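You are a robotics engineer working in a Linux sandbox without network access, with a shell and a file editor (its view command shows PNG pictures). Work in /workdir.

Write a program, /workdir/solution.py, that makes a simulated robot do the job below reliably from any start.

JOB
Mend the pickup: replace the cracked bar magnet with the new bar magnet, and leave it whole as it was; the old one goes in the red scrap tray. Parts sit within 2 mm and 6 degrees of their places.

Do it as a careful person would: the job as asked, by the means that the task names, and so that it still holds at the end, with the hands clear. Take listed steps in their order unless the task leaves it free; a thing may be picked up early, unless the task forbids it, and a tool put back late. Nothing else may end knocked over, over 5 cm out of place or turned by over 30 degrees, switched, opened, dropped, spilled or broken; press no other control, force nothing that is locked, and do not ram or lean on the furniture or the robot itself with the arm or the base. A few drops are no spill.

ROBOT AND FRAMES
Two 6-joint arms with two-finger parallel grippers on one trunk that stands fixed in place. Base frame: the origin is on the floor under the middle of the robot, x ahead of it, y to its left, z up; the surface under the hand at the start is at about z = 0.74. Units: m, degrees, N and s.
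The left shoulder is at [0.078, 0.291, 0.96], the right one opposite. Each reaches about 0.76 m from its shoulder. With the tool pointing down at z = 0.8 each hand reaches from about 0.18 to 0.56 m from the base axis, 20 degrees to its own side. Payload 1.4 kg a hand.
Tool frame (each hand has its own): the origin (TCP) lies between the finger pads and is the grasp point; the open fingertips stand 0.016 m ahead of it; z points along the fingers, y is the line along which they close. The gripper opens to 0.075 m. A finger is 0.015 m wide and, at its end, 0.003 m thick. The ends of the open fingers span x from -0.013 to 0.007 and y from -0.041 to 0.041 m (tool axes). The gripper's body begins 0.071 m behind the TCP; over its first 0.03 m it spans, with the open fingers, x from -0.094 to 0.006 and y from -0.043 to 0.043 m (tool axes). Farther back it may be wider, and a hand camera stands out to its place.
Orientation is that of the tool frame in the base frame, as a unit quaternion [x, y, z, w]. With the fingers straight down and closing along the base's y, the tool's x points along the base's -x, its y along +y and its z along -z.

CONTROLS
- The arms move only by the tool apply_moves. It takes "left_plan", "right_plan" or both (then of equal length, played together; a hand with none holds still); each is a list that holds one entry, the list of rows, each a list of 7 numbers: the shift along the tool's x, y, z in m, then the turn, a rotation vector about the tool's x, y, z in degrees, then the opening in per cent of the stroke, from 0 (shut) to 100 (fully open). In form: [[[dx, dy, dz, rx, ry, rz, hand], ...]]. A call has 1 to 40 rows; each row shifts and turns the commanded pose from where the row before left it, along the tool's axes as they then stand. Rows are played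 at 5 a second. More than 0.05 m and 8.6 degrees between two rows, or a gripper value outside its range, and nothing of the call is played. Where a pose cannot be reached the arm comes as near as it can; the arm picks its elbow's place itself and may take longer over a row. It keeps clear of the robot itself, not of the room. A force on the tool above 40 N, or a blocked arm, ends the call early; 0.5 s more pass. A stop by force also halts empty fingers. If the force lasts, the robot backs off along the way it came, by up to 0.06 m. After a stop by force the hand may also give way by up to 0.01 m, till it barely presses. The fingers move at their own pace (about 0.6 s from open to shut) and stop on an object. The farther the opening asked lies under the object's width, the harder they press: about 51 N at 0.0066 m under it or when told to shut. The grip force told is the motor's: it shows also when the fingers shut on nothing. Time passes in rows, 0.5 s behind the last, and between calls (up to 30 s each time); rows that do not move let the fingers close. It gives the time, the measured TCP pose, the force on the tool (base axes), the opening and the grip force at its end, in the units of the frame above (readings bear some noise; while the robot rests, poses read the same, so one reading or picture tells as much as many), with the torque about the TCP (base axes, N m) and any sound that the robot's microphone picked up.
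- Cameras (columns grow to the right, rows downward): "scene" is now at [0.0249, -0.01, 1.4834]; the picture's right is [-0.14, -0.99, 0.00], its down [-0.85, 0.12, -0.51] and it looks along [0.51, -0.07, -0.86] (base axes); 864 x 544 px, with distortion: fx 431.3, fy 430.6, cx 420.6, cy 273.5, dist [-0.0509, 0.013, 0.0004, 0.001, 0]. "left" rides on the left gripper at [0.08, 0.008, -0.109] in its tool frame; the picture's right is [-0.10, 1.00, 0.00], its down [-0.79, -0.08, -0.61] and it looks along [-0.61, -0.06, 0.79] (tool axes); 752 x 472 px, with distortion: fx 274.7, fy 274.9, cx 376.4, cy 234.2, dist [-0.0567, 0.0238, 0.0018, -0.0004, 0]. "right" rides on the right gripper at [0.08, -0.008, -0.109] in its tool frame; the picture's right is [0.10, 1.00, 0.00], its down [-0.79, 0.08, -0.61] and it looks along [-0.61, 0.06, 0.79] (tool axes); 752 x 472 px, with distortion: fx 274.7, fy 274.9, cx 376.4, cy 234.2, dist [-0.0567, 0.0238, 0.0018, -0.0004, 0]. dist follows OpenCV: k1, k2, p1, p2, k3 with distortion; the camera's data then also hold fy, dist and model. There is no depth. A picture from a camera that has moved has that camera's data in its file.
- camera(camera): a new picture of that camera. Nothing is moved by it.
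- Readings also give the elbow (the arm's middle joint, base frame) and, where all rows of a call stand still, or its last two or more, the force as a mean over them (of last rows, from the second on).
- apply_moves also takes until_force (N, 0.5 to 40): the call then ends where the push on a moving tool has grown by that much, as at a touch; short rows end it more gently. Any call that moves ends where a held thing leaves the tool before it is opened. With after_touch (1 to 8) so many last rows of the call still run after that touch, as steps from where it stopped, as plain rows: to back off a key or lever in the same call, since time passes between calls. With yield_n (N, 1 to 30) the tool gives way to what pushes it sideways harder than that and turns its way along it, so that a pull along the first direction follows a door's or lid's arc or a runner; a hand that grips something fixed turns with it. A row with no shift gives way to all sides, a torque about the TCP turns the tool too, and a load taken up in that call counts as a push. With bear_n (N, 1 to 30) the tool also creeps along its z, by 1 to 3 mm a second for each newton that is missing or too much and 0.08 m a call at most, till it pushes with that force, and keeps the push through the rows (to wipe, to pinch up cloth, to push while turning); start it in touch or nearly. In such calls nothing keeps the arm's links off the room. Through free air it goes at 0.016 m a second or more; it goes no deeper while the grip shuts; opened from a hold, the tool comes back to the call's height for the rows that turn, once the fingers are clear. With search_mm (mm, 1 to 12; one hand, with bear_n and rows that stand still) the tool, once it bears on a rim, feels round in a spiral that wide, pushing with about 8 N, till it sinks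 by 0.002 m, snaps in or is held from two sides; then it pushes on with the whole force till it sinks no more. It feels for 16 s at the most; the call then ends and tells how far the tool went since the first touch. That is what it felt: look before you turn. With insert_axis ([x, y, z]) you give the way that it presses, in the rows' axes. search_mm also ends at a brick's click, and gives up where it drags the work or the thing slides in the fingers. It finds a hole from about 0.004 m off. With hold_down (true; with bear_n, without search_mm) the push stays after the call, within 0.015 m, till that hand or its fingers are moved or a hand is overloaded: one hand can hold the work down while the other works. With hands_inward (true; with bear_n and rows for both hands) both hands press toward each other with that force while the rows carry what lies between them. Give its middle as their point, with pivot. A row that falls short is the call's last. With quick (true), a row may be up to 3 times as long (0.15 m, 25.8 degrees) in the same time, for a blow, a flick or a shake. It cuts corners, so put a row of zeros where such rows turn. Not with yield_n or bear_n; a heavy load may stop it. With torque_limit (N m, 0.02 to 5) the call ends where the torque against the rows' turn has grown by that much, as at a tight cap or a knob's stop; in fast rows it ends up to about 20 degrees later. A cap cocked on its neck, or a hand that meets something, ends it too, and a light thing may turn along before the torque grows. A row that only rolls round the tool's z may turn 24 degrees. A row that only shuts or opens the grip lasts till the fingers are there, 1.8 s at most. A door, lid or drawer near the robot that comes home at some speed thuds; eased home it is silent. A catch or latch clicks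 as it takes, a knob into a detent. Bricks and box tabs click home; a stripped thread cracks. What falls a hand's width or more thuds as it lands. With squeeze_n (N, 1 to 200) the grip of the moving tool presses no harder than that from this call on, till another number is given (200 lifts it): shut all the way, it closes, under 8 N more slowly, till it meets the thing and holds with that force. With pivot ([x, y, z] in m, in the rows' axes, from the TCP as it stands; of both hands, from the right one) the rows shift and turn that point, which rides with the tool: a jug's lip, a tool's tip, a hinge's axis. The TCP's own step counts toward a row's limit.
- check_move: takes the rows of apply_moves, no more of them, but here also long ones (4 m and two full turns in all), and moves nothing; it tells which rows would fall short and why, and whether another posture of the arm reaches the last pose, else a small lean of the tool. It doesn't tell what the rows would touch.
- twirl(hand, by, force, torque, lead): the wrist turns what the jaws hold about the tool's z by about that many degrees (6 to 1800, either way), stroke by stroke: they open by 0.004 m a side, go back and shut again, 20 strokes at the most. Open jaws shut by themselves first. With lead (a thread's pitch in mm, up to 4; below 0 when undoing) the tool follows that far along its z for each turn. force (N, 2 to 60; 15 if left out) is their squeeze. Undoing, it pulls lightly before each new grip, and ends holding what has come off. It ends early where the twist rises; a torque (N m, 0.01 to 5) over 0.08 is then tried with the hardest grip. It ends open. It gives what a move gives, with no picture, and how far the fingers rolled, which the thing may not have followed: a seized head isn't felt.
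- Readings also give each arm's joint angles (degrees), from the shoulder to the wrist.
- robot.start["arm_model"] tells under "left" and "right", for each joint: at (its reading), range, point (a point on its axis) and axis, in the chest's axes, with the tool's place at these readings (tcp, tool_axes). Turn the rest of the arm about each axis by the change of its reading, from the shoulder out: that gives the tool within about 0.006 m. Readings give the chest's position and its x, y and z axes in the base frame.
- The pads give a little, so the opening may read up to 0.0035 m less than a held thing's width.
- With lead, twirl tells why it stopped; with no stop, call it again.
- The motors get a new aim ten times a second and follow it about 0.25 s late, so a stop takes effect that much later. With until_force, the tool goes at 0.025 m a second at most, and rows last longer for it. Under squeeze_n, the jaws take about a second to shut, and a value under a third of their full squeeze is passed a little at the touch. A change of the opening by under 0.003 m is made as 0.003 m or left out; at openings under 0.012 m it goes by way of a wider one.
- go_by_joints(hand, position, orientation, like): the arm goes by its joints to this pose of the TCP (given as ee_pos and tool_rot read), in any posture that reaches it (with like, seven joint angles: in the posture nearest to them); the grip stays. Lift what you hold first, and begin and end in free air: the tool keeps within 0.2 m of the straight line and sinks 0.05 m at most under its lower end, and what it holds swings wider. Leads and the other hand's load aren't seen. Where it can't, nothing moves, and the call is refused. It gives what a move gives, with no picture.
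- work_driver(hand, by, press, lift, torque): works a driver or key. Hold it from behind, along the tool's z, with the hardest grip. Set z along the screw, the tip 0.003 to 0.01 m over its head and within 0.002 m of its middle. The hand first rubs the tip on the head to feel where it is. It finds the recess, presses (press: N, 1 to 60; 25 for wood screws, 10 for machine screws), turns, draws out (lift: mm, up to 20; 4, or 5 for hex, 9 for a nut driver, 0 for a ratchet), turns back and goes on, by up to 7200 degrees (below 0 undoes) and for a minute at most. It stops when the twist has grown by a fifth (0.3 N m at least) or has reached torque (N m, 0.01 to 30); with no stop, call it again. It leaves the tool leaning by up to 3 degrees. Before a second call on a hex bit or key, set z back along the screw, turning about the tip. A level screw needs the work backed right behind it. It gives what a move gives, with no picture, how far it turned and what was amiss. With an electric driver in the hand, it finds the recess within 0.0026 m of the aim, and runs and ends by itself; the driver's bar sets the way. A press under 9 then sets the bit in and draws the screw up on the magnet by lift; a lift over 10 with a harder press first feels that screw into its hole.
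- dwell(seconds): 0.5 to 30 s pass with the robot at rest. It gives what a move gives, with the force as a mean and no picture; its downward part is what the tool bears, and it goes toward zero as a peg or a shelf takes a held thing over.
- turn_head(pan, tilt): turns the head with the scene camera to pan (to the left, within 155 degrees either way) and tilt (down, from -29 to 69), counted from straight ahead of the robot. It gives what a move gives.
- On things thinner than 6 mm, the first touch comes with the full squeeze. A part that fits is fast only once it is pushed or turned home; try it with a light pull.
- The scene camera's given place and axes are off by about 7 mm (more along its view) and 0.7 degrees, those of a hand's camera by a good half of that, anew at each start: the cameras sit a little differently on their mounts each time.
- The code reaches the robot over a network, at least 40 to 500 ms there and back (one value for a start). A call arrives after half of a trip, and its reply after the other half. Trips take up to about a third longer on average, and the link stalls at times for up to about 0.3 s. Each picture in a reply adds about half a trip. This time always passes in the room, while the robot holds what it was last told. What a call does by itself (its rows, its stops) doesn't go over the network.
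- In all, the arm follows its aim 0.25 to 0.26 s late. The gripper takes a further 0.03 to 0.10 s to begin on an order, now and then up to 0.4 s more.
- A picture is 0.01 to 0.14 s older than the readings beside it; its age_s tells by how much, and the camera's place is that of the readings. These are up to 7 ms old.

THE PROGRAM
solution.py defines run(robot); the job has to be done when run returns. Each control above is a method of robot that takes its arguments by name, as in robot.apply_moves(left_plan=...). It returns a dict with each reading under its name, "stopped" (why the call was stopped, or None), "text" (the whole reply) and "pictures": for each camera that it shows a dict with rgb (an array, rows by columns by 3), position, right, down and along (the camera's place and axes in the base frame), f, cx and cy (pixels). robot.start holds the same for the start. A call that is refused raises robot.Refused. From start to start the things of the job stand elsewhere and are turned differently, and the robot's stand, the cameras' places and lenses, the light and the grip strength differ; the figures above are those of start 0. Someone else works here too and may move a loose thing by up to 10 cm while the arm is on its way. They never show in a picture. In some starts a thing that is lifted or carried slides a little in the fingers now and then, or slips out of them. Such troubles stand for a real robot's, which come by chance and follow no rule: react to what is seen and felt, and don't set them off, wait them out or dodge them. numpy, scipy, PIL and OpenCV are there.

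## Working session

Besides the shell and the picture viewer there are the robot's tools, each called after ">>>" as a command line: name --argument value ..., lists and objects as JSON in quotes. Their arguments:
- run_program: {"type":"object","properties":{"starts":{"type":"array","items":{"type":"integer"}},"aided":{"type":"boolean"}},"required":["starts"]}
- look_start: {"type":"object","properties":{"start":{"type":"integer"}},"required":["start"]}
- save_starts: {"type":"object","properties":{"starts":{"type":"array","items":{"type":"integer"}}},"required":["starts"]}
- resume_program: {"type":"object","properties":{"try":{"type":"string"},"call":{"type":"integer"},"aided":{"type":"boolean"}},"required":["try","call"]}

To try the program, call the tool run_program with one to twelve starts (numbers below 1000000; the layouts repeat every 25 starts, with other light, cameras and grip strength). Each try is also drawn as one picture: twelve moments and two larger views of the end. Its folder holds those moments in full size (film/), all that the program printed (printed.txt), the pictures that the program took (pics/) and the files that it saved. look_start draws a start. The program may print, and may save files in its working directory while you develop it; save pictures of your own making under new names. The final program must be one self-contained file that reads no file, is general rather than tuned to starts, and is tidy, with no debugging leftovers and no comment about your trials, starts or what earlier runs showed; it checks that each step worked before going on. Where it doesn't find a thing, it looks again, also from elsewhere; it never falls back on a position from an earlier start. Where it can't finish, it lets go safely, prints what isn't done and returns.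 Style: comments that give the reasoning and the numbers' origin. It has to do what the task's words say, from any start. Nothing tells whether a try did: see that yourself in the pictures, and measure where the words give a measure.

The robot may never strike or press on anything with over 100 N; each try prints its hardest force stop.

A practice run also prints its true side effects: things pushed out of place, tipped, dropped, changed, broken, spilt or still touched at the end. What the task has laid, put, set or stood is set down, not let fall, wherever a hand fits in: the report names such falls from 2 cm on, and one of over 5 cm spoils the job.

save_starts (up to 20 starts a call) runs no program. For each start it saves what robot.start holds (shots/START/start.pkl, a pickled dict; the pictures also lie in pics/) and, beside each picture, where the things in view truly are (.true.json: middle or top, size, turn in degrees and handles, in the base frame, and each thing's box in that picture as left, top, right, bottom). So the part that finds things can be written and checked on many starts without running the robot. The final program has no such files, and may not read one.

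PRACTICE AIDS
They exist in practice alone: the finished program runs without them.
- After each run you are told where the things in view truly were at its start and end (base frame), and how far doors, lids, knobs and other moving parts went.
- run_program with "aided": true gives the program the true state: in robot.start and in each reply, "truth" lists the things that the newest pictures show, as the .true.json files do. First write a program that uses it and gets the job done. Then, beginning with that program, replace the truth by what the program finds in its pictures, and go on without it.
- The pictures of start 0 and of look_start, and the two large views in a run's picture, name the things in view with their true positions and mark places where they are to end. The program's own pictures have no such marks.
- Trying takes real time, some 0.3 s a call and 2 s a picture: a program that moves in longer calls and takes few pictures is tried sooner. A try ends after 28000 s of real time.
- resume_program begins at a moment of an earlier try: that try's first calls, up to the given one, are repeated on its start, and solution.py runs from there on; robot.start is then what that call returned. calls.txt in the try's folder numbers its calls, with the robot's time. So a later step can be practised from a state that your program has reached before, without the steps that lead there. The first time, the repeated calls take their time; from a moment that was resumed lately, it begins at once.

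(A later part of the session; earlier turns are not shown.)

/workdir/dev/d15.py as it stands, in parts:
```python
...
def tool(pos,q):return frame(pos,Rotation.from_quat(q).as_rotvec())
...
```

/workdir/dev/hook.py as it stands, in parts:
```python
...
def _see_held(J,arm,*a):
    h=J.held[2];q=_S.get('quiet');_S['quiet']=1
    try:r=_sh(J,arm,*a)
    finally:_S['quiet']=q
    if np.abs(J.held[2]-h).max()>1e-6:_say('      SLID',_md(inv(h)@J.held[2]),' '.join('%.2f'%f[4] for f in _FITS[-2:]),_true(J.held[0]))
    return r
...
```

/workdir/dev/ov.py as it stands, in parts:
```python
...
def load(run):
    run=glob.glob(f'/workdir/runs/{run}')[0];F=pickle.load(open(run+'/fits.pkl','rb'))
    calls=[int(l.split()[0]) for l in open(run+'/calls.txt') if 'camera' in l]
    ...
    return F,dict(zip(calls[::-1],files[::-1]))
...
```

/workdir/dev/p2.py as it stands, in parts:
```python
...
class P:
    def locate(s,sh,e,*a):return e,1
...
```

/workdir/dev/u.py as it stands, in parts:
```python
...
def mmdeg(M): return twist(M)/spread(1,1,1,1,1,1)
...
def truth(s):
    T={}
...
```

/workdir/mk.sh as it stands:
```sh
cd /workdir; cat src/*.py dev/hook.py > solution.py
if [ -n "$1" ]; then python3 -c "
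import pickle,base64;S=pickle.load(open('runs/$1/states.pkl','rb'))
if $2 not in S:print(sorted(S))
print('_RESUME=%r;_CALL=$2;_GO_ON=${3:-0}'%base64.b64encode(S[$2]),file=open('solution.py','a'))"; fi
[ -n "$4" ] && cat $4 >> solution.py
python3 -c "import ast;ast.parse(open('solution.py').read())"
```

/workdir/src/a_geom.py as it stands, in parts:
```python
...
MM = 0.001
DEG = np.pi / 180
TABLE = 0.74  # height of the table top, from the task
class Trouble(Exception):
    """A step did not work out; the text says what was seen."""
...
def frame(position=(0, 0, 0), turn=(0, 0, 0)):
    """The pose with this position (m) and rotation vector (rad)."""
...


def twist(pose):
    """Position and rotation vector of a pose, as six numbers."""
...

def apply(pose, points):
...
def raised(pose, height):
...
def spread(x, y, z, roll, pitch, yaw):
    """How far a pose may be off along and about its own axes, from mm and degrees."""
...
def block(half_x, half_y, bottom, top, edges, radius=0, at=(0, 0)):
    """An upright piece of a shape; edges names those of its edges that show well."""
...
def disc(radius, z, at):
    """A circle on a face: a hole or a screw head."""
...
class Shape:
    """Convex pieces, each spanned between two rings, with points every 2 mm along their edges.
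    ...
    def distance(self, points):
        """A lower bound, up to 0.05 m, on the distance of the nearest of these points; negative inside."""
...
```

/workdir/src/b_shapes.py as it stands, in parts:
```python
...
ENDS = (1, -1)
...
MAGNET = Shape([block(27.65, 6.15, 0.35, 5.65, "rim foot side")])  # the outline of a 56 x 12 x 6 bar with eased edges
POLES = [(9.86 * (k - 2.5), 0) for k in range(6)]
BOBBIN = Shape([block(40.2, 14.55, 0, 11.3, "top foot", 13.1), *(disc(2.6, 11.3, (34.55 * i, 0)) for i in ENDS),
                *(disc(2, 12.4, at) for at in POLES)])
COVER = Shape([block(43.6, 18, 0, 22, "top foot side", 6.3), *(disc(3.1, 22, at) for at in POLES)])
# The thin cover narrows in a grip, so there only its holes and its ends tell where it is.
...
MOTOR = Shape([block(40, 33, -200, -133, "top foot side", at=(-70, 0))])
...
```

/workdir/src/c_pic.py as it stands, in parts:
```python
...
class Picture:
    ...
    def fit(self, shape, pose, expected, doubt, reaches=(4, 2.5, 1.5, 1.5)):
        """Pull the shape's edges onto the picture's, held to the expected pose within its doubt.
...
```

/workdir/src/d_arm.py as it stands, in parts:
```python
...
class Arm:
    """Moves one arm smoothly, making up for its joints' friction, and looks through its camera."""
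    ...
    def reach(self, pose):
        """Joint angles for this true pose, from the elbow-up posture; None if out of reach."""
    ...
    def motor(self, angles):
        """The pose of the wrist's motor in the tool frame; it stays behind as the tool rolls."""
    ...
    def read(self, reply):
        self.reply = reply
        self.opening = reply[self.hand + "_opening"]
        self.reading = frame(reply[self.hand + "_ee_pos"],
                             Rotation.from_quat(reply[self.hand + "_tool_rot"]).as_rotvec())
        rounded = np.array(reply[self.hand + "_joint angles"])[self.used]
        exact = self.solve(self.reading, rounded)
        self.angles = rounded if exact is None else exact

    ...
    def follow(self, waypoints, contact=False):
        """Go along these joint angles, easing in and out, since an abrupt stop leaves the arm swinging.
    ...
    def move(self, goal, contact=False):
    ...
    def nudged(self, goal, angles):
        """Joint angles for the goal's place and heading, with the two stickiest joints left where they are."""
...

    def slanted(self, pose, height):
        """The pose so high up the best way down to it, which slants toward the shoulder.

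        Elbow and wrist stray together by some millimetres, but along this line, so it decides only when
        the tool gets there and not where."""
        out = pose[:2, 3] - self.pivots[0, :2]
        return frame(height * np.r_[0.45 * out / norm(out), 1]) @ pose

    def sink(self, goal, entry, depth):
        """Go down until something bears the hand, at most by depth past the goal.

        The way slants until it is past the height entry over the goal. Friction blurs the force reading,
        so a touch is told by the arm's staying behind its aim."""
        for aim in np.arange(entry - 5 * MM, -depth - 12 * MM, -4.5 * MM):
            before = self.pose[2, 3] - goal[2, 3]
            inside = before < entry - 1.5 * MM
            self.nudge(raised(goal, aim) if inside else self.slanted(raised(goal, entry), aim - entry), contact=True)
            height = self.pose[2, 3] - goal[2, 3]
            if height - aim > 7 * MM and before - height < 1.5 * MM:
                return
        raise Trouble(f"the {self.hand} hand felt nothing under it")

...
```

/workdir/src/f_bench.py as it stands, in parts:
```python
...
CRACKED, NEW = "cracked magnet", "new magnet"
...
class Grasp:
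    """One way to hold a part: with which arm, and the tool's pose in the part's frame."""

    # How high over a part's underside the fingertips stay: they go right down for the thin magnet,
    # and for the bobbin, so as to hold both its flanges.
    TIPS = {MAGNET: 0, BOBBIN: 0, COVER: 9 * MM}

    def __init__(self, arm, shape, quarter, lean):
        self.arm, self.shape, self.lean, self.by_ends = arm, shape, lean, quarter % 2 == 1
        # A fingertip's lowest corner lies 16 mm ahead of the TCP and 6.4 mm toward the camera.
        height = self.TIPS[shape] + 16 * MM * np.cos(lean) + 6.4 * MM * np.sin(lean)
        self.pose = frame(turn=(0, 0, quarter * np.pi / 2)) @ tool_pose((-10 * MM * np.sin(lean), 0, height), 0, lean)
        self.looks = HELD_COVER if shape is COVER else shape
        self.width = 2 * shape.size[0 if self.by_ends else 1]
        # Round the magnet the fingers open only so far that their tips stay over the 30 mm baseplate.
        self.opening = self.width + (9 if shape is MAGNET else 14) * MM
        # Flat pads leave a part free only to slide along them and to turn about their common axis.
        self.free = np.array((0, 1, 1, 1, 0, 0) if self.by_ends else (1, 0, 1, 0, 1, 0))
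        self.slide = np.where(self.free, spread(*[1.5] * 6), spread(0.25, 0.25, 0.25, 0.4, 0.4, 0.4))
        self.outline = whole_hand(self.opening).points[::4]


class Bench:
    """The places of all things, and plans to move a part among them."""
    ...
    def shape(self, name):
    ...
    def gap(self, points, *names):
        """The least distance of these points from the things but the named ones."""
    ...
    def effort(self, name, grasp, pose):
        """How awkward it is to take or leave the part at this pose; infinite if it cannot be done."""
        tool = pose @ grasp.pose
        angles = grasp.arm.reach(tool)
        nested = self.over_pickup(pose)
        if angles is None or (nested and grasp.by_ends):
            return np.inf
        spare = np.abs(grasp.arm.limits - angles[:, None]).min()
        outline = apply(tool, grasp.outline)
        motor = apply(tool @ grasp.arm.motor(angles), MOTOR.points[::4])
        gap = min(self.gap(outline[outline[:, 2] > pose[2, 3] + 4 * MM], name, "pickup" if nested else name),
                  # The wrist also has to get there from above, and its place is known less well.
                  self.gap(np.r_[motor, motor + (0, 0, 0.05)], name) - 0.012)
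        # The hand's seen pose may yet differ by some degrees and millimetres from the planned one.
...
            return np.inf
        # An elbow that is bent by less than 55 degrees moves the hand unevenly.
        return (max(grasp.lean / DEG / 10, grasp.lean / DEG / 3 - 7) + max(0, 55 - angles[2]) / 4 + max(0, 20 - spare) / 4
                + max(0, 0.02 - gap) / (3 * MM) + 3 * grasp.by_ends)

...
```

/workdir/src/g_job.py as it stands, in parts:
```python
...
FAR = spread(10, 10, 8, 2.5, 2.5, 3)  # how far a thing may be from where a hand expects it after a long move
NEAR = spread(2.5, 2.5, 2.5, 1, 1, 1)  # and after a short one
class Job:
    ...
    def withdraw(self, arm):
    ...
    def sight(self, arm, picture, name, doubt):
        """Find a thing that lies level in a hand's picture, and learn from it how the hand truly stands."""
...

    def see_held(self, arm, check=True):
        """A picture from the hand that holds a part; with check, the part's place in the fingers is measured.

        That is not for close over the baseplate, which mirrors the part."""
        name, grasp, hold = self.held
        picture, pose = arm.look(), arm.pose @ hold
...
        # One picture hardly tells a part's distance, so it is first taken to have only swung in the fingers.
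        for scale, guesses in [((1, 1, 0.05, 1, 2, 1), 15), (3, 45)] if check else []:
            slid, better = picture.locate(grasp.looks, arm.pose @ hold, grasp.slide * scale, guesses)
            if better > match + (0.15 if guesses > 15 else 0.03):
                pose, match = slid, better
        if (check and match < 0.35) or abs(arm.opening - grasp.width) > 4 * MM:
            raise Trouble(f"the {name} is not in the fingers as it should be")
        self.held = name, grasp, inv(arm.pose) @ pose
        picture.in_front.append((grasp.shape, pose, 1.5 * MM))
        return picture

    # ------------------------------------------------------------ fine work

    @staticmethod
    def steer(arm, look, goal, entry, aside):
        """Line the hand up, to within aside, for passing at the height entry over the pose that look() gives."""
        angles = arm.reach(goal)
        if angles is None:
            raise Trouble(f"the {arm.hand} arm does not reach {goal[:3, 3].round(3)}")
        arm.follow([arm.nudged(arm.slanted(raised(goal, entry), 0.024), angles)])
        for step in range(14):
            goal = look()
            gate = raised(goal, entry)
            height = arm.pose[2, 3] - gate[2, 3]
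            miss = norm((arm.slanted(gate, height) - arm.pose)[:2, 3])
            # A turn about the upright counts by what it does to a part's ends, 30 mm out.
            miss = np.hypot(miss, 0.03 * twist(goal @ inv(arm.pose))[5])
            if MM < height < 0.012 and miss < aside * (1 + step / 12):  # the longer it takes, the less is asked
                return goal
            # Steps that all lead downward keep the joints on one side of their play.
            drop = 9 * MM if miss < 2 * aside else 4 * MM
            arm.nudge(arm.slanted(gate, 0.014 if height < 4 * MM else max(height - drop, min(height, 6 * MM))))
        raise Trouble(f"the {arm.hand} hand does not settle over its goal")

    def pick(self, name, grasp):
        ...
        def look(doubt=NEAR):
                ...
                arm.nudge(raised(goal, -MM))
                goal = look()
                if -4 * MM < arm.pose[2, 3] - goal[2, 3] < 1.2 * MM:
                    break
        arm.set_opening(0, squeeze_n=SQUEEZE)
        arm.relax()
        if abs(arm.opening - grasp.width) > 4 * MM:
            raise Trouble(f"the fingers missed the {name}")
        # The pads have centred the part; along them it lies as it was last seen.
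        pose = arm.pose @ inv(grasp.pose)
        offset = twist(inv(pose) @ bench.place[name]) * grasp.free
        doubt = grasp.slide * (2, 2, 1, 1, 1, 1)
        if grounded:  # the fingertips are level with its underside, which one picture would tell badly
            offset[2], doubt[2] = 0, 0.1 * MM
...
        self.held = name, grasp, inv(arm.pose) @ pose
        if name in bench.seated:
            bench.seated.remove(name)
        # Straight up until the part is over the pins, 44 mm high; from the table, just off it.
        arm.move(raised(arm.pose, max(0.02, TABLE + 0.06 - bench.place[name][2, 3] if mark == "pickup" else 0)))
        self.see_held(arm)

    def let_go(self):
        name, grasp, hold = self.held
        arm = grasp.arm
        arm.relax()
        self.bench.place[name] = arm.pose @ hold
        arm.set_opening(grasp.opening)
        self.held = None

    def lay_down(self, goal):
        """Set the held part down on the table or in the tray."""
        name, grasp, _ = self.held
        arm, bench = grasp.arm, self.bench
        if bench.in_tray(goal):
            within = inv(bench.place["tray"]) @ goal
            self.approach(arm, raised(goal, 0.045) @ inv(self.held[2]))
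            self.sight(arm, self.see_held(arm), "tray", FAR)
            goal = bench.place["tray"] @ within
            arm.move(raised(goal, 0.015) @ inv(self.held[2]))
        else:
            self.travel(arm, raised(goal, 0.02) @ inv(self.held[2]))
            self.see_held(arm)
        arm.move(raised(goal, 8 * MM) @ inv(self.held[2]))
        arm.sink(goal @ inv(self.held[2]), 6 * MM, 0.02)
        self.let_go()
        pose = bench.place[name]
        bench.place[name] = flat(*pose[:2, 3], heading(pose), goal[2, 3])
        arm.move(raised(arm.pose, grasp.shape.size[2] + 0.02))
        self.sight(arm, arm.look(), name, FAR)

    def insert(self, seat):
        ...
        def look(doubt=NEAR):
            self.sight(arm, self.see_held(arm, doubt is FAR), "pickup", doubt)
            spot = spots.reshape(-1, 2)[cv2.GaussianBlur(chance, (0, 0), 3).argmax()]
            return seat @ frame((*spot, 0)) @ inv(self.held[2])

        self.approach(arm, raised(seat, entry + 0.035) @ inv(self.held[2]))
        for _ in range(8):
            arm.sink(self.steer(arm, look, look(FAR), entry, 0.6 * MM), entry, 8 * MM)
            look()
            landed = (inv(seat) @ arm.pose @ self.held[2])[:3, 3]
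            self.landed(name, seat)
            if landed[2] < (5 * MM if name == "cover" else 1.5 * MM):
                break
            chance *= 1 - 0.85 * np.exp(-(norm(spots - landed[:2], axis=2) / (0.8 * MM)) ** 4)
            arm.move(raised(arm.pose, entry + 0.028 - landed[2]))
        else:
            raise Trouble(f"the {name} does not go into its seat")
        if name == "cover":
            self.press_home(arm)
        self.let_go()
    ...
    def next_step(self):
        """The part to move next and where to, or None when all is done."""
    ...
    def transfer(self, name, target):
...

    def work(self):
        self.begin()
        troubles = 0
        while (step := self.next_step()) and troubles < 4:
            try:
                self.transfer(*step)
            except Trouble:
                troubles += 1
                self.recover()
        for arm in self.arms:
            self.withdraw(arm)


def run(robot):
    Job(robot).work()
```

View /workdir/pics/m1.png

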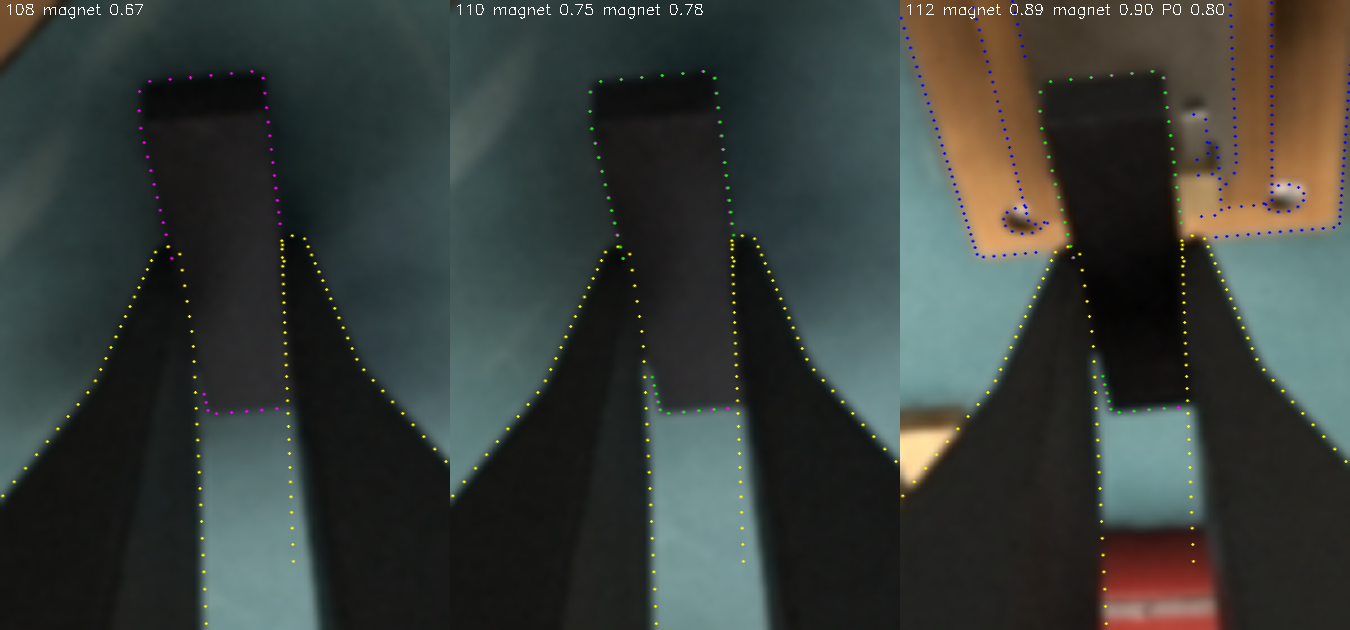

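```bash
cd /workdir && python3 - <<'EOF'
def sub(f,a,b):
    s=open(f).read();assert s.count(a)==1,(f,a,s.count(a));open(f,'w').write(s.replace(a,b))
sub('src/b_shapes.py',"""BOBBIN = Shape([block(40.2, 14.55, 0, 11.3, "top foot", 13.1), *(disc(2.6, 11.3, (34.55 * i, 0)) for i in ENDS),
                *(disc(2, 12.4, at) for at in POLES)])
""","""BOBBIN = Shape([block(40.2, 14.55, 0, 11.3, "rim foot", 13.1)])  # black, so that only its outline shows
""")
sub('src/b_shapes.py',"""POLES = [(9.86 * (k - 2.5), 0) for k in range(6)]
""","")
sub('src/b_shapes.py',"*(disc(3.1, 22, at) for at in POLES)","*(disc(3.1, 22, (9.86 * (k - 2.5), 0)) for k in range(6))")
sub('src/f_bench.py',"TIPS = {MAGNET: 0, BOBBIN: 0,","TIPS = {MAGNET: 0.7 * MM, BOBBIN: 0.7 * MM,")
s=open('src/g_job.py').read();i=s.index("    def see_held(");j=s.index("    # ------------------------------------------------------------ fine work")
open('src/g_job.py','w').write(s[:i]+'''    def see_held(self, arm, close=False):
        """A picture from the hand that holds a part, from which the part's place in the fingers is kept up.

        Close over the pickup, which mirrors and hides the part, only a plain slide is believed."""
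        name, grasp, hold = self.held
        picture, pose = arm.look(), arm.pose @ hold
        match = picture.fit(grasp.looks, pose, pose, 0.02 * NEAR, (1.5,))[1]
        # One picture hardly tells a part's distance, so it is first taken to have sunk and swung by its weight.
        searches = [(np.minimum(2 * grasp.slide, spread(0.25, 0.25, 3, 3, 3, 0.4)), 15, 0.08),
                    (3 * grasp.slide, 45, 0.15)]
        for doubt, guesses, margin in searches[:1 if close else 2]:
            slid, better = picture.locate(grasp.looks, arm.pose @ hold, doubt, guesses)
            if better > max(match + margin, 0.62 * close):
                pose, match = slid, better
        if (match < 0.4 and not close) or abs(arm.opening - grasp.width) > 4 * MM:
            raise Trouble(f"the {name} is not in the fingers as it should be")
        self.held = name, grasp, inv(arm.pose) @ pose
        picture.in_front.append((grasp.shape, pose, 1.5 * MM))
        return picture

'''+s[j:])
sub('src/g_job.py',"self.see_held(arm, doubt is FAR)","self.see_held(arm, doubt is NEAR)")
sub('src/g_job.py',"""        # The pads have centred the part; along them it lies as it was last seen.
        pose = arm.pose @ inv(grasp.pose)
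        offset = twist(inv(pose) @ bench.place[name]) * grasp.free
        doubt = grasp.slide * (2, 2, 1, 1, 1, 1)
        if grounded:  # the fingertips are level with its underside, which one picture would tell badly
            offset[2], doubt[2] = 0, 0.1 * MM
        pose = arm.look().locate(grasp.looks, pose @ frame(offset[:3], offset[3:]), doubt, 40)[0]
        self.held = name, grasp, inv(arm.pose) @ pose
        if name in bench.seated:
            bench.seated.remove(name)
""","""        if name in bench.seated:
            look()
        # The pads have centred the part; along them it lies as it was last seen.
        offset = twist(grasp.pose @ inv(arm.pose) @ bench.place[name]) * grasp.free
        doubt = grasp.slide * (2, 2, 1, 1, 1, 1)
        if grounded:  # the fingertips tell its height better than a picture would
            offset[2], doubt[2] = 0, 0.1 * MM
        pose = arm.pose @ inv(grasp.pose) @ frame(offset[:3], offset[3:])
        if name in bench.seated:
            bench.seated.remove(name)
        else:
            pose = arm.look().locate(grasp.looks, pose, doubt, 40)[0]
        self.held = name, grasp, inv(arm.pose) @ pose
""")
sub('src/g_job.py',"""        angles = arm.reach(goal)
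        if angles is None:
            raise Trouble(f"the {arm.hand} arm does not reach {goal[:3, 3].round(3)}")
        arm.follow([arm.nudged(arm.slanted(raised(goal, entry), 0.024), angles)])
""","""        arm.poise(goal, arm.slanted(raised(goal, entry), 0.024))
""")
sub('src/g_job.py',"""        arm.move(raised(goal, 8 * MM) @ inv(self.held[2]))
        arm.sink(goal @ inv(self.held[2]), 6 * MM, 0.02)
""","""        tool = goal @ inv(self.held[2])
        arm.poise(tool, raised(tool, 0.01))
        arm.sink(tool, 8 * MM, 0.02)
""")
sub('src/g_job.py',"""            arm.move(raised(goal, 0.015) @ inv(self.held[2]))
""","""            arm.move(raised(goal, 0.02) @ inv(self.held[2]))
""")
sub('src/d_arm.py',"""    def slanted(self""","""    def poise(self, goal, start):
        \"\"\"Go to the start pose, but with the sticky joints set for the goal, so that nudges get there.\"\"\"
        angles = self.reach(goal)
        if angles is None:
            raise Trouble(f"the {self.hand} arm does not reach {goal[:3, 3].round(3)}")
        self.follow([self.nudged(start, angles)])

    def slanted(self""")
sub('src/d_arm.py',"""        The way slants until it is past the height entry over the goal. Friction blurs the force reading,
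        so a touch is told by the arm's staying behind its aim.\"\"\"
""","""        The way slants until it is past the height entry over the goal. In free air the force reading
        wavers by 2 N; a stretched arm is too soft to press much harder, but stays behind its aim.\"\"\"
        free = self.push
""")
sub('src/d_arm.py',"if height - aim > 7 * MM and before - height < 1.5 * MM:","if self.push - free > 5.5 or (height - aim > 7 * MM and before - height < 1.5 * MM):")
sub('src/d_arm.py',"""        self.opening = reply[self.hand + "_opening"]
""","""        self.opening, self.push = reply[self.hand + "_opening"], reply[self.hand + "_wrist_force"][2]
""")
sub('src/g_job.py',"""            look()
            landed =""","""            picture = arm.look()
            picture.in_front.append((grasp.shape, arm.pose @ self.held[2], 1.5 * MM))
            self.sight(arm, picture, "pickup", NEAR)
            landed =""")
sub('src/g_job.py',"""(5 * MM if name == "cover" else 1.5 * MM)""","""(2 if grasp.shape is MAGNET else 4) * MM""")
sub('dev/hook.py',"""' '.join('%.2f'%f[4] for f in _FITS[-2:])""","""'%.2f'%_FITS[-1][4]""")
sub('dev/hook.py',"if np.abs(J.held[2]-h).max()>1e-6:","if np.abs(twist(inv(h)@J.held[2])/spread(.6,.6,.6,1.5,1.5,1.5)).max()>1:")
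EOF
cat > dev/st.py <<'EOF'
exec(open('/workdir/dev/u.py').read())
import zlib
def state(run,call):
    D=pickle.loads(zlib.decompress(pickle.load(open(f'/workdir/runs/{run}/states.pkl','rb'))[call]));arms=[]
    for d in D['arms']:A=Arm.__new__(Arm);A.__dict__.update(d);arms.append(A)
    B=Bench(arms);B.__dict__.update(D['bench']);B.room=B.room.astype(np.float32);return arms,B
EOF
cat > dev/p3.py <<'EOF'
exec(open('/workdir/dev/st.py').read())
arms,B=state(sys.argv[1],int(sys.argv[2]))
print({n:mmdeg(p)[[0,1,5]].round().tolist() for n,p in B.place.items()},[mmdeg(a.error) for a in arms])
for a in arms:
  for q in range(4):
    for lean in range(0,51,5):
        g=Grasp(a,MAGNET,q,lean*DEG);tool=B.place[NEW]@g.pose;an=a.reach(tool)
        if an is None:continue
        o=apply(tool,g.outline);m=apply(tool@a.motor(an),MOTOR.points[::4])
        G={n:round(1000*s.distance(apply(inv(B.place[n]),o[o[:,2]>TABLE+.004]))) for n in B.place if n!=NEW for s in [B.shape(n)]}
        print(a.hand[0],q,lean,'elbow %.0f spare %.0f'%(an[2],np.abs(a.limits-an[:,None]).min()),{k:v for k,v in G.items() if v<15},'motor %.0f'%(1000*B.gap(np.r_[m,m+(0,0,.05)],NEW)),'%.1f'%B.effort(NEW,g,B.place[NEW]))
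EOF
python3 dev/p3.py 043_start17 96
```

```text
{'pickup': [485.0, 187.0, -90.0], 'leaflet': [588.0, 291.0, -90.0], 'tray': [495.0, -104.0, -90.0], 'rest': [415.0, 16.0, -90.0], 'new magnet': [559.0, 23.0, -95.0], 'cracked magnet': [504.0, -111.0, -45.0], 'bobbin': [470.0, 340.0, -90.0], 'cover': [389.0, 301.0, -90.0], 'sill': [486.0, 186.0, -90.0]} [array([ -5.29,  12.50,  -9.11,   1.93,   1.30,  -1.21]), array([ -6.62,  17.42,  14.44,  -1.31,  -1.19,   4.04])]
l 0 35 elbow 30 spare 28 {'leaflet': -4} motor -12 inf
l 0 40 elbow 39 spare 37 {'leaflet': -11} motor -12 inf
l 0 45 elbow 45 spare 43 {'leaflet': -14} motor -9 inf
l 0 50 elbow 49 spare 39 {'leaflet': -15} motor -15 inf
l 1 20 elbow 22 spare 20 {'leaflet': 12, 'sill': 5} motor -12 inf
l 1 25 elbow 47 spare 45 {} motor -12 inf
l 1 30 elbow 59 spare 55 {} motor -11 inf
l 1 35 elbow 69 spare 58 {} motor -9 inf
l 1 40 elbow 77 spare 61 {} motor -0 inf
l 1 45 elbow 84 spare 63 {'rest': 2} motor 12 inf
l 1 50 elbow 89 spare 64 {'rest': -1} motor 27 inf
r 1 30 elbow 37 spare 35 {} motor -2 inf
r 1 35 elbow 51 spare 47 {} motor 6 inf
r 1 40 elbow 60 spare 51 {} motor 12 inf
r 1 45 elbow 68 spare 53 {'rest': 2} motor 19 inf
r 1 50 elbow 74 spare 55 {'rest': -1} motor 27 inf
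r 2 35 elbow 36 spare 34 {'tray': 13, 'sill': -12} motor -12 inf
r 2 40 elbow 47 spare 45 {'tray': 1, 'cracked magnet': 13, 'sill': -12} motor -12 inf
r 2 45 elbow 55 spare 48 {'tray': 1, 'cracked magnet': 3, 'sill': -12} motor -12 inf
r 2 50 elbow 61 spare 45 {'tray': 0, 'cracked magnet': 0, 'sill': -10} motor -12 inf
```

```bash
cd /workdir && python3 - <<'EOF'
def sub(f,a,b):
    s=open(f).read();assert s.count(a)==1,(f,a,s.count(a));open(f,'w').write(s.replace(a,b))
sub('src/f_bench.py',"""        gap = min(self.gap(outline[outline[:, 2] > pose[2, 3] + 4 * MM], name, "pickup" if nested else name),
                  # The wrist also has to get there from above, and its place is known less well.
                  self.gap(np.r_[motor, motor + (0, 0, 0.05)], name) - 0.012)
        # The hand's seen pose may yet differ by some degrees and millimetres from the planned one.
        if spare < 8 or angles[2] < 33 or gap < 3 * MM:
""","""        gap = min(self.gap(outline[outline[:, 2] > pose[2, 3] + 4 * MM], name, "pickup" if nested else name),
                  # The wrist also has to get there from above, and its place is known half as well.
                  self.gap(np.r_[motor, motor + (0, 0, 0.05)], name) / 2)
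        # The hand's seen pose may yet differ by some degrees and millimetres from the planned one.
        if spare < 8 or angles[2] < 33 or gap < 3 * MM:
""")
EOF
python3 dev/p3.py 043_start17 96 | grep -v inf; cat > dev/mv.py <<'EOF'
# things that changed place while lying
import pickle,glob,sys,numpy as np
for d in sorted(glob.glob(f'/workdir/runs/{sys.argv[1]}_*')):
    T=pickle.load(open(d+'/truth.pkl','rb'));last={};o=''
    L=open(d+'/log.txt').read().split('\n');gr=[int(l.split()[0]) for l in L if 'grip 0.0' in l]
    for c,tr in T.items():
        for n,t in tr.items():
            p=np.array(t['centre'])*1000
            if n in last:
                c0,p0,y0=last[n]
                if np.linalg.norm(p-p0)>4 and abs(p[2]-p0[2])<1.5 and p[2]<753.5:o+=' | %s %d-%d (%.0f,%.0f)->(%+.0f,%+.0f) %+.0f°'%(n[:9],c0,c,*p0[:2],*(p-p0)[:2],t['yaw']-y0)
            last[n]=c,p,t['yaw']
    print(d.split('/')[-1],o)
EOF
python3 dev/mv.py 043
```

```text
{'pickup': [485.0, 187.0, -90.0], 'leaflet': [588.0, 291.0, -90.0], 'tray': [495.0, -104.0, -90.0], 'rest': [415.0, 16.0, -90.0], 'new magnet': [559.0, 23.0, -95.0], 'cracked magnet': [504.0, -111.0, -45.0], 'bobbin': [470.0, 340.0, -90.0], 'cover': [389.0, 301.0, -90.0], 'sill': [486.0, 186.0, -90.0]} [array([ -5.29,  12.50,  -9.11,   1.93,   1.30,  -1.21]), array([ -6.62,  17.42,  14.44,  -1.31,  -1.19,   4.04])]
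r 1 40 elbow 60 spare 51 {} motor 12 13.9
043_start0  | red scrap 91-100 (505,-210)->(+7,+1) +0° | wound bob 147-154 (467,250)->(-5,+0) +0°
043_start1  | cracked b 107-112 (429,-6)->(+2,+4) +1° | wound bob 173-180 (436,230)->(-12,+1) +0°
043_start17 
043_start19  | red scrap 81-90 (463,-232)->(+16,-2) +0° | new bar m 90-94 (370,-21)->(-23,+60) +0°
043_start21  | cracked b 100-106 (421,6)->(-6,+0) +0° | new bar m 131-137 (467,58)->(-5,-2) +0° | pickup co 216-218 (455,201)->(+37,+35) +1°
043_start22  | cracked b 107-113 (446,11)->(+1,-4) +1° | new bar m 140-146 (555,-51)->(+2,-5) +3° | new bar m 169-174 (446,8)->(+0,+5) +0°
043_start24 
043_start3  | cracked b 97-103 (435,38)->(+4,-3) +0° | new bar m 128-134 (404,84)->(-7,+4) -1°
043_start4  | wound bob 181-188 (535,335)->(-7,+0) +0°
043_start5  | new bar m 135-141 (401,52)->(-5,-3) +0° | wound bob 168-175 (531,342)->(-6,-1) +2°
043_start6  | new bar m 129-135 (350,196)->(-6,+4) +0° | wound bob 170-177 (477,344)->(-8,+0) +1°
043_start9  | cracked b 102-108 (380,37)->(+0,-6) +0° | wound bob 201-208 (488,281)->(-14,+0) +1°
```

```bash
cd /workdir && python3 - <<'EOF'
s=open('src/g_job.py').read();i=s.index("    def work(self)")
open('src/g_job.py','w').write(s[:i]+'''    def work(self):
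        prepare = self.begin
        for _ in range(6):
            try:
                prepare()
                while step := self.next_step():
                    self.transfer(*step)
                for arm in self.arms:
                    self.withdraw(arm)
                return
            except (Trouble, self.robot.Refused):
                prepare = self.recover


def run(robot):
    Job(robot).work()
''')
EOF
sh mk.sh; python3 dev/p2.py 24 17
```

```text
Traceback (most recent call last):
  File "/workdir/dev/p2.py", line 40, in <module>
    try:J.transfer(*st)
        ~~~~~~~~~~^^^^^
  File "/workdir/src/g_job.py", line 299, in transfer
    self.insert(goal)
    ~~~~~~~~~~~^^^^^^
  File "/workdir/src/g_job.py", line 238, in insert
    picture.in_front.append((grasp.shape, arm.pose @ self.held[2], 1.5 * MM))
    ^^^^^^^^^^^^^^^^
AttributeError: 'P' object has no attribute 'in_front'
```

>>> run_program --starts '[27,32,33,35,36,37,38,39,40,42,43,49]' --aided true

```text
start 27: the program ran to its end; ended at 593 s after 256 calls; force stops 0; side effects: none; picture: runs/044_start27/film.png
truly, at the start (base frame, m): new bar magnet middle [0.452, 0.205, 0.743], turned -75.0 degrees; wound bobbin middle [0.545, 0.13, 0.782], turned -90.0 degrees; pickup cover middle [0.545, 0.13, 0.779], turned -90.0 degrees; red scrap tray top [0.555, -0.16, 0.744], turned -90.0 degrees; magnet rest middle [0.475, -0.04, 0.744], turned -90.0 degrees; red scrap tray middle [0.555, -0.16, 0.752], turned -90.0 degrees
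truly, at the end (base frame, m): wound bobbin middle [0.546, 0.13, 0.782], turned -90.0 degrees; pickup cover middle [0.545, 0.13, 0.779], turned -90.0 degrees; cracked bar magnet middle [0.571, -0.155, 0.747], turned 1.0 degrees; red scrap tray top [0.558, -0.16, 0.744], turned -90.0 degrees
103 the right hand does not see the cracked magnet where it was

start 32: the program ran to its end; ended at 436 s after 237 calls; force stops 0; side effects: none; picture: runs/044_start32/film.png
truly, at the start (base frame, m): new bar magnet middle [0.359, -0.141, 0.743], turned -127.0 degrees; wound bobbin middle [0.495, 0.08, 0.782], turned -90.0 degrees; pickup cover middle [0.495, 0.08, 0.779], turned -90.0 degrees; red scrap tray top [0.505, -0.21, 0.744], turned -90.0 degrees; magnet rest middle [0.425, -0.09, 0.744], turned -90.0 degrees; red scrap tray middle [0.505, -0.21, 0.752], turned -90.0 degrees
truly, at the end (base frame, m): wound bobbin middle [0.496, 0.081, 0.782], turned -90.0 degrees; pickup cover middle [0.495, 0.08, 0.779], turned -90.0 degrees; cracked bar magnet middle [0.515, -0.207, 0.747], turned -180.0 degrees; red scrap tray top [0.513, -0.209, 0.744], turned -90.0 degrees; magnet rest middle [0.425, -0.09, 0.744], turned -90.0 degrees; red scrap tray middle [0.513, -0.209, 0.752], turned -90.0 degrees

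start 33: the program ran to its end; ended at 439 s after 230 calls; force stops 0; side effects: none; picture: runs/044_start33/film.png
truly, at the start (base frame, m): new bar magnet middle [0.544, 0.181, 0.743], turned 138.0 degrees; wound bobbin middle [0.495, 0.08, 0.782], turned -90.0 degrees; pickup cover middle [0.495, 0.08, 0.779], turned -90.0 degrees; red scrap tray top [0.505, -0.21, 0.744], turned -90.0 degrees; magnet rest middle [0.425, -0.09, 0.744], turned -90.0 degrees; red scrap tray middle [0.505, -0.21, 0.752], turned -90.0 degrees; pickup leaflet middle [0.695, 0.213, 0.873], turned -89.0 degrees
truly, at the end (base frame, m): wound bobbin middle [0.495, 0.08, 0.782], turned -90.0 degrees; pickup cover middle [0.495, 0.08, 0.779], turned -90.0 degrees; cracked bar magnet middle [0.508, -0.209, 0.747], turned -179.0 degrees; red scrap tray top [0.506, -0.212, 0.744], turned -90.0 degrees; red scrap tray middle [0.506, -0.212, 0.752], turned -90.0 degrees; magnet rest middle [0.425, -0.09, 0.744], turned -90.0 degrees

start 35: the program ran to its end; ended at 503 s after 248 calls; force stops 0; side effects: none; picture: runs/044_start35/film.png
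truly, at the start (base frame, m): new bar magnet middle [0.453, 0.052, 0.743], turned -169.0 degrees; wound bobbin middle [0.545, 0.13, 0.782], turned -90.0 degrees; pickup cover middle [0.545, 0.13, 0.779], turned -90.0 degrees; red scrap tray top [0.555, -0.16, 0.744], turned -90.0 degrees; magnet rest middle [0.475, -0.04, 0.744], turned -90.0 degrees; red scrap tray middle [0.555, -0.16, 0.752], turned -90.0 degrees; pickup leaflet middle [0.714, 0.298, 0.873], turned -91.0 degrees
truly, at the end (base frame, m): wound bobbin middle [0.546, 0.13, 0.782], turned -90.0 degrees; pickup cover middle [0.545, 0.13, 0.779], turned -89.0 degrees; cracked bar magnet middle [0.567, -0.159, 0.747], turned 0.0 degrees; red scrap tray top [0.564, -0.159, 0.744], turned -90.0 degrees

start 36: the program ran to its end; ended at 472 s after 251 calls; force stops 0; side effects: none; picture: runs/044_start36/film.png
truly, at the start (base frame, m): new bar magnet middle [0.358, 0.087, 0.743], turned 107.0 degrees; wound bobbin middle [0.495, 0.18, 0.782], turned -90.0 degrees; pickup cover middle [0.495, 0.18, 0.779], turned -90.0 degrees; red scrap tray top [0.505, -0.11, 0.744], turned -90.0 degrees; magnet rest middle [0.425, 0.01, 0.744], turned -90.0 degrees; red scrap tray middle [0.505, -0.11, 0.752], turned -90.0 degrees; pickup leaflet middle [0.637, 0.329, 0.873], turned -87.0 degrees
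truly, at the end (base frame, m): wound bobbin middle [0.495, 0.18, 0.782], turned -91.0 degrees; pickup cover middle [0.495, 0.18, 0.779], turned -90.0 degrees; cracked bar magnet middle [0.517, -0.106, 0.747], turned -179.0 degrees; red scrap tray top [0.505, -0.11, 0.744], turned -90.0 degrees; red scrap tray middle [0.505, -0.11, 0.752], turned -90.0 degrees; pickup leaflet middle [0.637, 0.329, 0.873], turned -87.0 degrees
133 the left hand does not see the new magnet where it was

start 37: the program ran to its end; ended at 520 s after 273 calls; force stops 0; side effects: none; picture: runs/044_start37/film.png
truly, at the start (base frame, m): new bar magnet middle [0.384, -0.119, 0.743], turned -163.0 degrees; wound bobbin middle [0.495, 0.13, 0.782], turned -90.0 degrees; pickup cover middle [0.495, 0.13, 0.779], turned -90.0 degrees; red scrap tray top [0.505, -0.16, 0.744], turned -90.0 degrees; magnet rest middle [0.425, -0.04, 0.744], turned -90.0 degrees; red scrap tray middle [0.505, -0.16, 0.752], turned -90.0 degrees; pickup leaflet middle [0.65, 0.258, 0.873], turned -85.0 degrees
truly, at the end (base frame, m): wound bobbin middle [0.495, 0.131, 0.782], turned -90.0 degrees; pickup cover middle [0.495, 0.13, 0.779], turned -90.0 degrees; cracked bar magnet middle [0.511, -0.159, 0.747], turned -180.0 degrees; red scrap tray top [0.51, -0.158, 0.744], turned -90.0 degrees; red scrap tray middle [0.51, -0.158, 0.752], turned -90.0 degrees; magnet rest middle [0.425, -0.04, 0.744], turned -90.0 degrees

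start 38: the program ran to its end; ended at 549 s after 249 calls; force stops 0; side effects: none; picture: runs/044_start38/film.png
truly, at the start (base frame, m): new bar magnet middle [0.458, 0.241, 0.743], turned -157.0 degrees; wound bobbin middle [0.545, 0.18, 0.782], turned -90.0 degrees; pickup cover middle [0.545, 0.18, 0.779], turned -90.0 degrees; red scrap tray top [0.555, -0.11, 0.744], turned -90.0 degrees; magnet rest middle [0.475, 0.01, 0.744], turned -90.0 degrees; red scrap tray middle [0.555, -0.11, 0.752], turned -90.0 degrees; pickup leaflet middle [0.716, 0.339, 0.873], turned -87.0 degrees
truly, at the end (base frame, m): wound bobbin middle [0.545, 0.18, 0.782], turned -89.0 degrees; pickup cover middle [0.545, 0.18, 0.779], turned -89.0 degrees; cracked bar magnet middle [0.557, -0.108, 0.747], turned 0.0 degrees; red scrap tray top [0.558, -0.109, 0.744], turned -90.0 degrees

start 39: the program ran to its end; ended at 510 s after 230 calls; force stops 0; side effects: none; picture: runs/044_start39/film.png
truly, at the start (base frame, m): new bar magnet middle [0.417, 0.087, 0.743], turned -116.0 degrees; wound bobbin middle [0.545, 0.23, 0.782], turned -90.0 degrees; pickup cover middle [0.545, 0.23, 0.779], turned -90.0 degrees; red scrap tray top [0.555, -0.06, 0.744], turned -90.0 degrees; magnet rest middle [0.475, 0.06, 0.744], turned -90.0 degrees; red scrap tray middle [0.555, -0.06, 0.752], turned -90.0 degrees; pickup leaflet middle [0.702, 0.362, 0.873], turned -86.0 degrees
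truly, at the end (base frame, m): wound bobbin middle [0.545, 0.23, 0.782], turned -90.0 degrees; pickup cover middle [0.545, 0.23, 0.779], turned -90.0 degrees; cracked bar magnet middle [0.565, -0.052, 0.747], turned 0.0 degrees; red scrap tray top [0.555, -0.06, 0.744], turned -90.0 degrees

start 40: the program ran to its end; ended at 443 s after 238 calls; force stops 0; side effects: none; picture: runs/044_start40/film.png
truly, at the start (base frame, m): new bar magnet middle [0.464, 0.058, 0.743], turned -39.0 degrees; wound bobbin middle [0.545, 0.13, 0.782], turned -90.0 degrees; pickup cover middle [0.545, 0.13, 0.779], turned -90.0 degrees; red scrap tray top [0.555, -0.16, 0.744], turned -90.0 degrees; magnet rest middle [0.475, -0.04, 0.744], turned -90.0 degrees; red scrap tray middle [0.555, -0.16, 0.752], turned -90.0 degrees
truly, at the end (base frame, m): wound bobbin middle [0.545, 0.13, 0.782], turned -90.0 degrees; pickup cover middle [0.545, 0.13, 0.779], turned -90.0 degrees; cracked bar magnet middle [0.561, -0.158, 0.747], turned 1.0 degrees; red scrap tray top [0.556, -0.16, 0.744], turned -90.0 degrees
22 the left arm stopped: stopped in row 8 (left hand): the held thing lef

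start 42: the program ran to its end; ended at 531 s after 264 calls; force stops 0; side effects: none; picture: runs/044_start42/film.png
truly, at the start (base frame, m): new bar magnet middle [0.569, 0.017, 0.743], turned 85.0 degrees; wound bobbin middle [0.495, 0.18, 0.782], turned -90.0 degrees; pickup cover middle [0.495, 0.18, 0.779], turned -90.0 degrees; red scrap tray top [0.505, -0.11, 0.744], turned -90.0 degrees; magnet rest middle [0.425, 0.01, 0.744], turned -90.0 degrees; red scrap tray middle [0.505, -0.11, 0.752], turned -90.0 degrees; pickup leaflet middle [0.673, 0.283, 0.873], turned -90.0 degrees
truly, at the end (base frame, m): wound bobbin middle [0.496, 0.18, 0.782], turned 90.0 degrees; pickup cover middle [0.495, 0.18, 0.779], turned -90.0 degrees; cracked bar magnet middle [0.513, -0.106, 0.747], turned 1.0 degrees; red scrap tray top [0.505, -0.11, 0.744], turned -90.0 degrees
51 the left arm stopped: stopped in row 9 (left hand): the held thing lef

start 43: the program ran to its end; ended at 453 s after 191 calls; force stops 0; side effects: none; picture: runs/044_start43/film.png
truly, at the start (base frame, m): new bar magnet middle [0.503, 0.016, 0.743], turned -116.0 degrees; wound bobbin middle [0.495, 0.13, 0.782], turned -90.0 degrees; pickup cover middle [0.495, 0.13, 0.779], turned -90.0 degrees; red scrap tray top [0.505, -0.16, 0.744], turned -90.0 degrees; magnet rest middle [0.425, -0.04, 0.744], turned -90.0 degrees; red scrap tray middle [0.505, -0.16, 0.752], turned -90.0 degrees
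truly, at the end (base frame, m): new bar magnet middle [0.495, 0.13, 0.773], turned 90.0 degrees; wound bobbin middle [0.556, 0.18, 0.754], turned -58.0 degrees; pickup cover middle [0.397, 0.253, 0.751], turned -90.0 degrees; cracked bar magnet middle [0.51, -0.158, 0.747], turned 1.0 degrees; red scrap tray top [0.506, -0.161, 0.744], turned -90.0 degrees; red scrap tray middle [0.506, -0.161, 0.752], turned -90.0 degrees; magnet rest middle [0.425, -0.04, 0.744], turned -90.0 degrees
50 the left arm stopped: stopped in row 8 (left hand): the held thing lef
181 neither hand can bring the bobbin to the pickup
185 neither hand can bring the bobbin to the pickup
187 neither hand can bring the bobbin to the pickup
189 neither hand can bring the bobbin to the pickup
191 neither hand can bring the bobbin to the pickup

start 49: the program ran to its end; ended at 428 s after 160 calls; force stops 0; side effects: none; picture: runs/044_start49/film.png
truly, at the start (base frame, m): new bar magnet middle [0.381, 0.037, 0.743], turned -127.0 degrees; wound bobbin middle [0.435, 0.124, 0.782], turned -45.0 degrees; pickup cover middle [0.435, 0.124, 0.779], turned -45.0 degrees; red scrap tray top [0.647, -0.074, 0.744], turned -45.0 degrees; pickup leaflet middle [0.417, 0.378, 0.873], turned -43.0 degrees; magnet rest middle [0.506, -0.046, 0.744], turned -45.0 degrees; red scrap tray middle [0.647, -0.074, 0.752], turned -45.0 degrees
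truly, at the end (base frame, m): new bar magnet middle [0.381, 0.037, 0.743], turned -127.0 degrees; wound bobbin middle [0.281, 0.186, 0.746], turned -45.0 degrees; pickup cover middle [0.339, 0.24, 0.751], turned -45.0 degrees; cracked bar magnet middle [0.329, 0.096, 0.743], turned 0.0 degrees; red scrap tray top [0.647, -0.074, 0.744], turned -45.0 degrees; magnet rest middle [0.506, -0.046, 0.744], turned -45.0 degrees; pickup leaflet middle [0.417, 0.378, 0.873], turned -43.0 degrees; red scrap tray middle [0.647, -0.074, 0.752], turned -45.0 degrees
100 the right arm stopped: out of reach
106 the right arm stopped: out of reach
118 the right arm stopped: out of reach
132 the right arm stopped: out of reach
146 the right arm stopped: out of reach
160 the right arm stopped: out of reach
```

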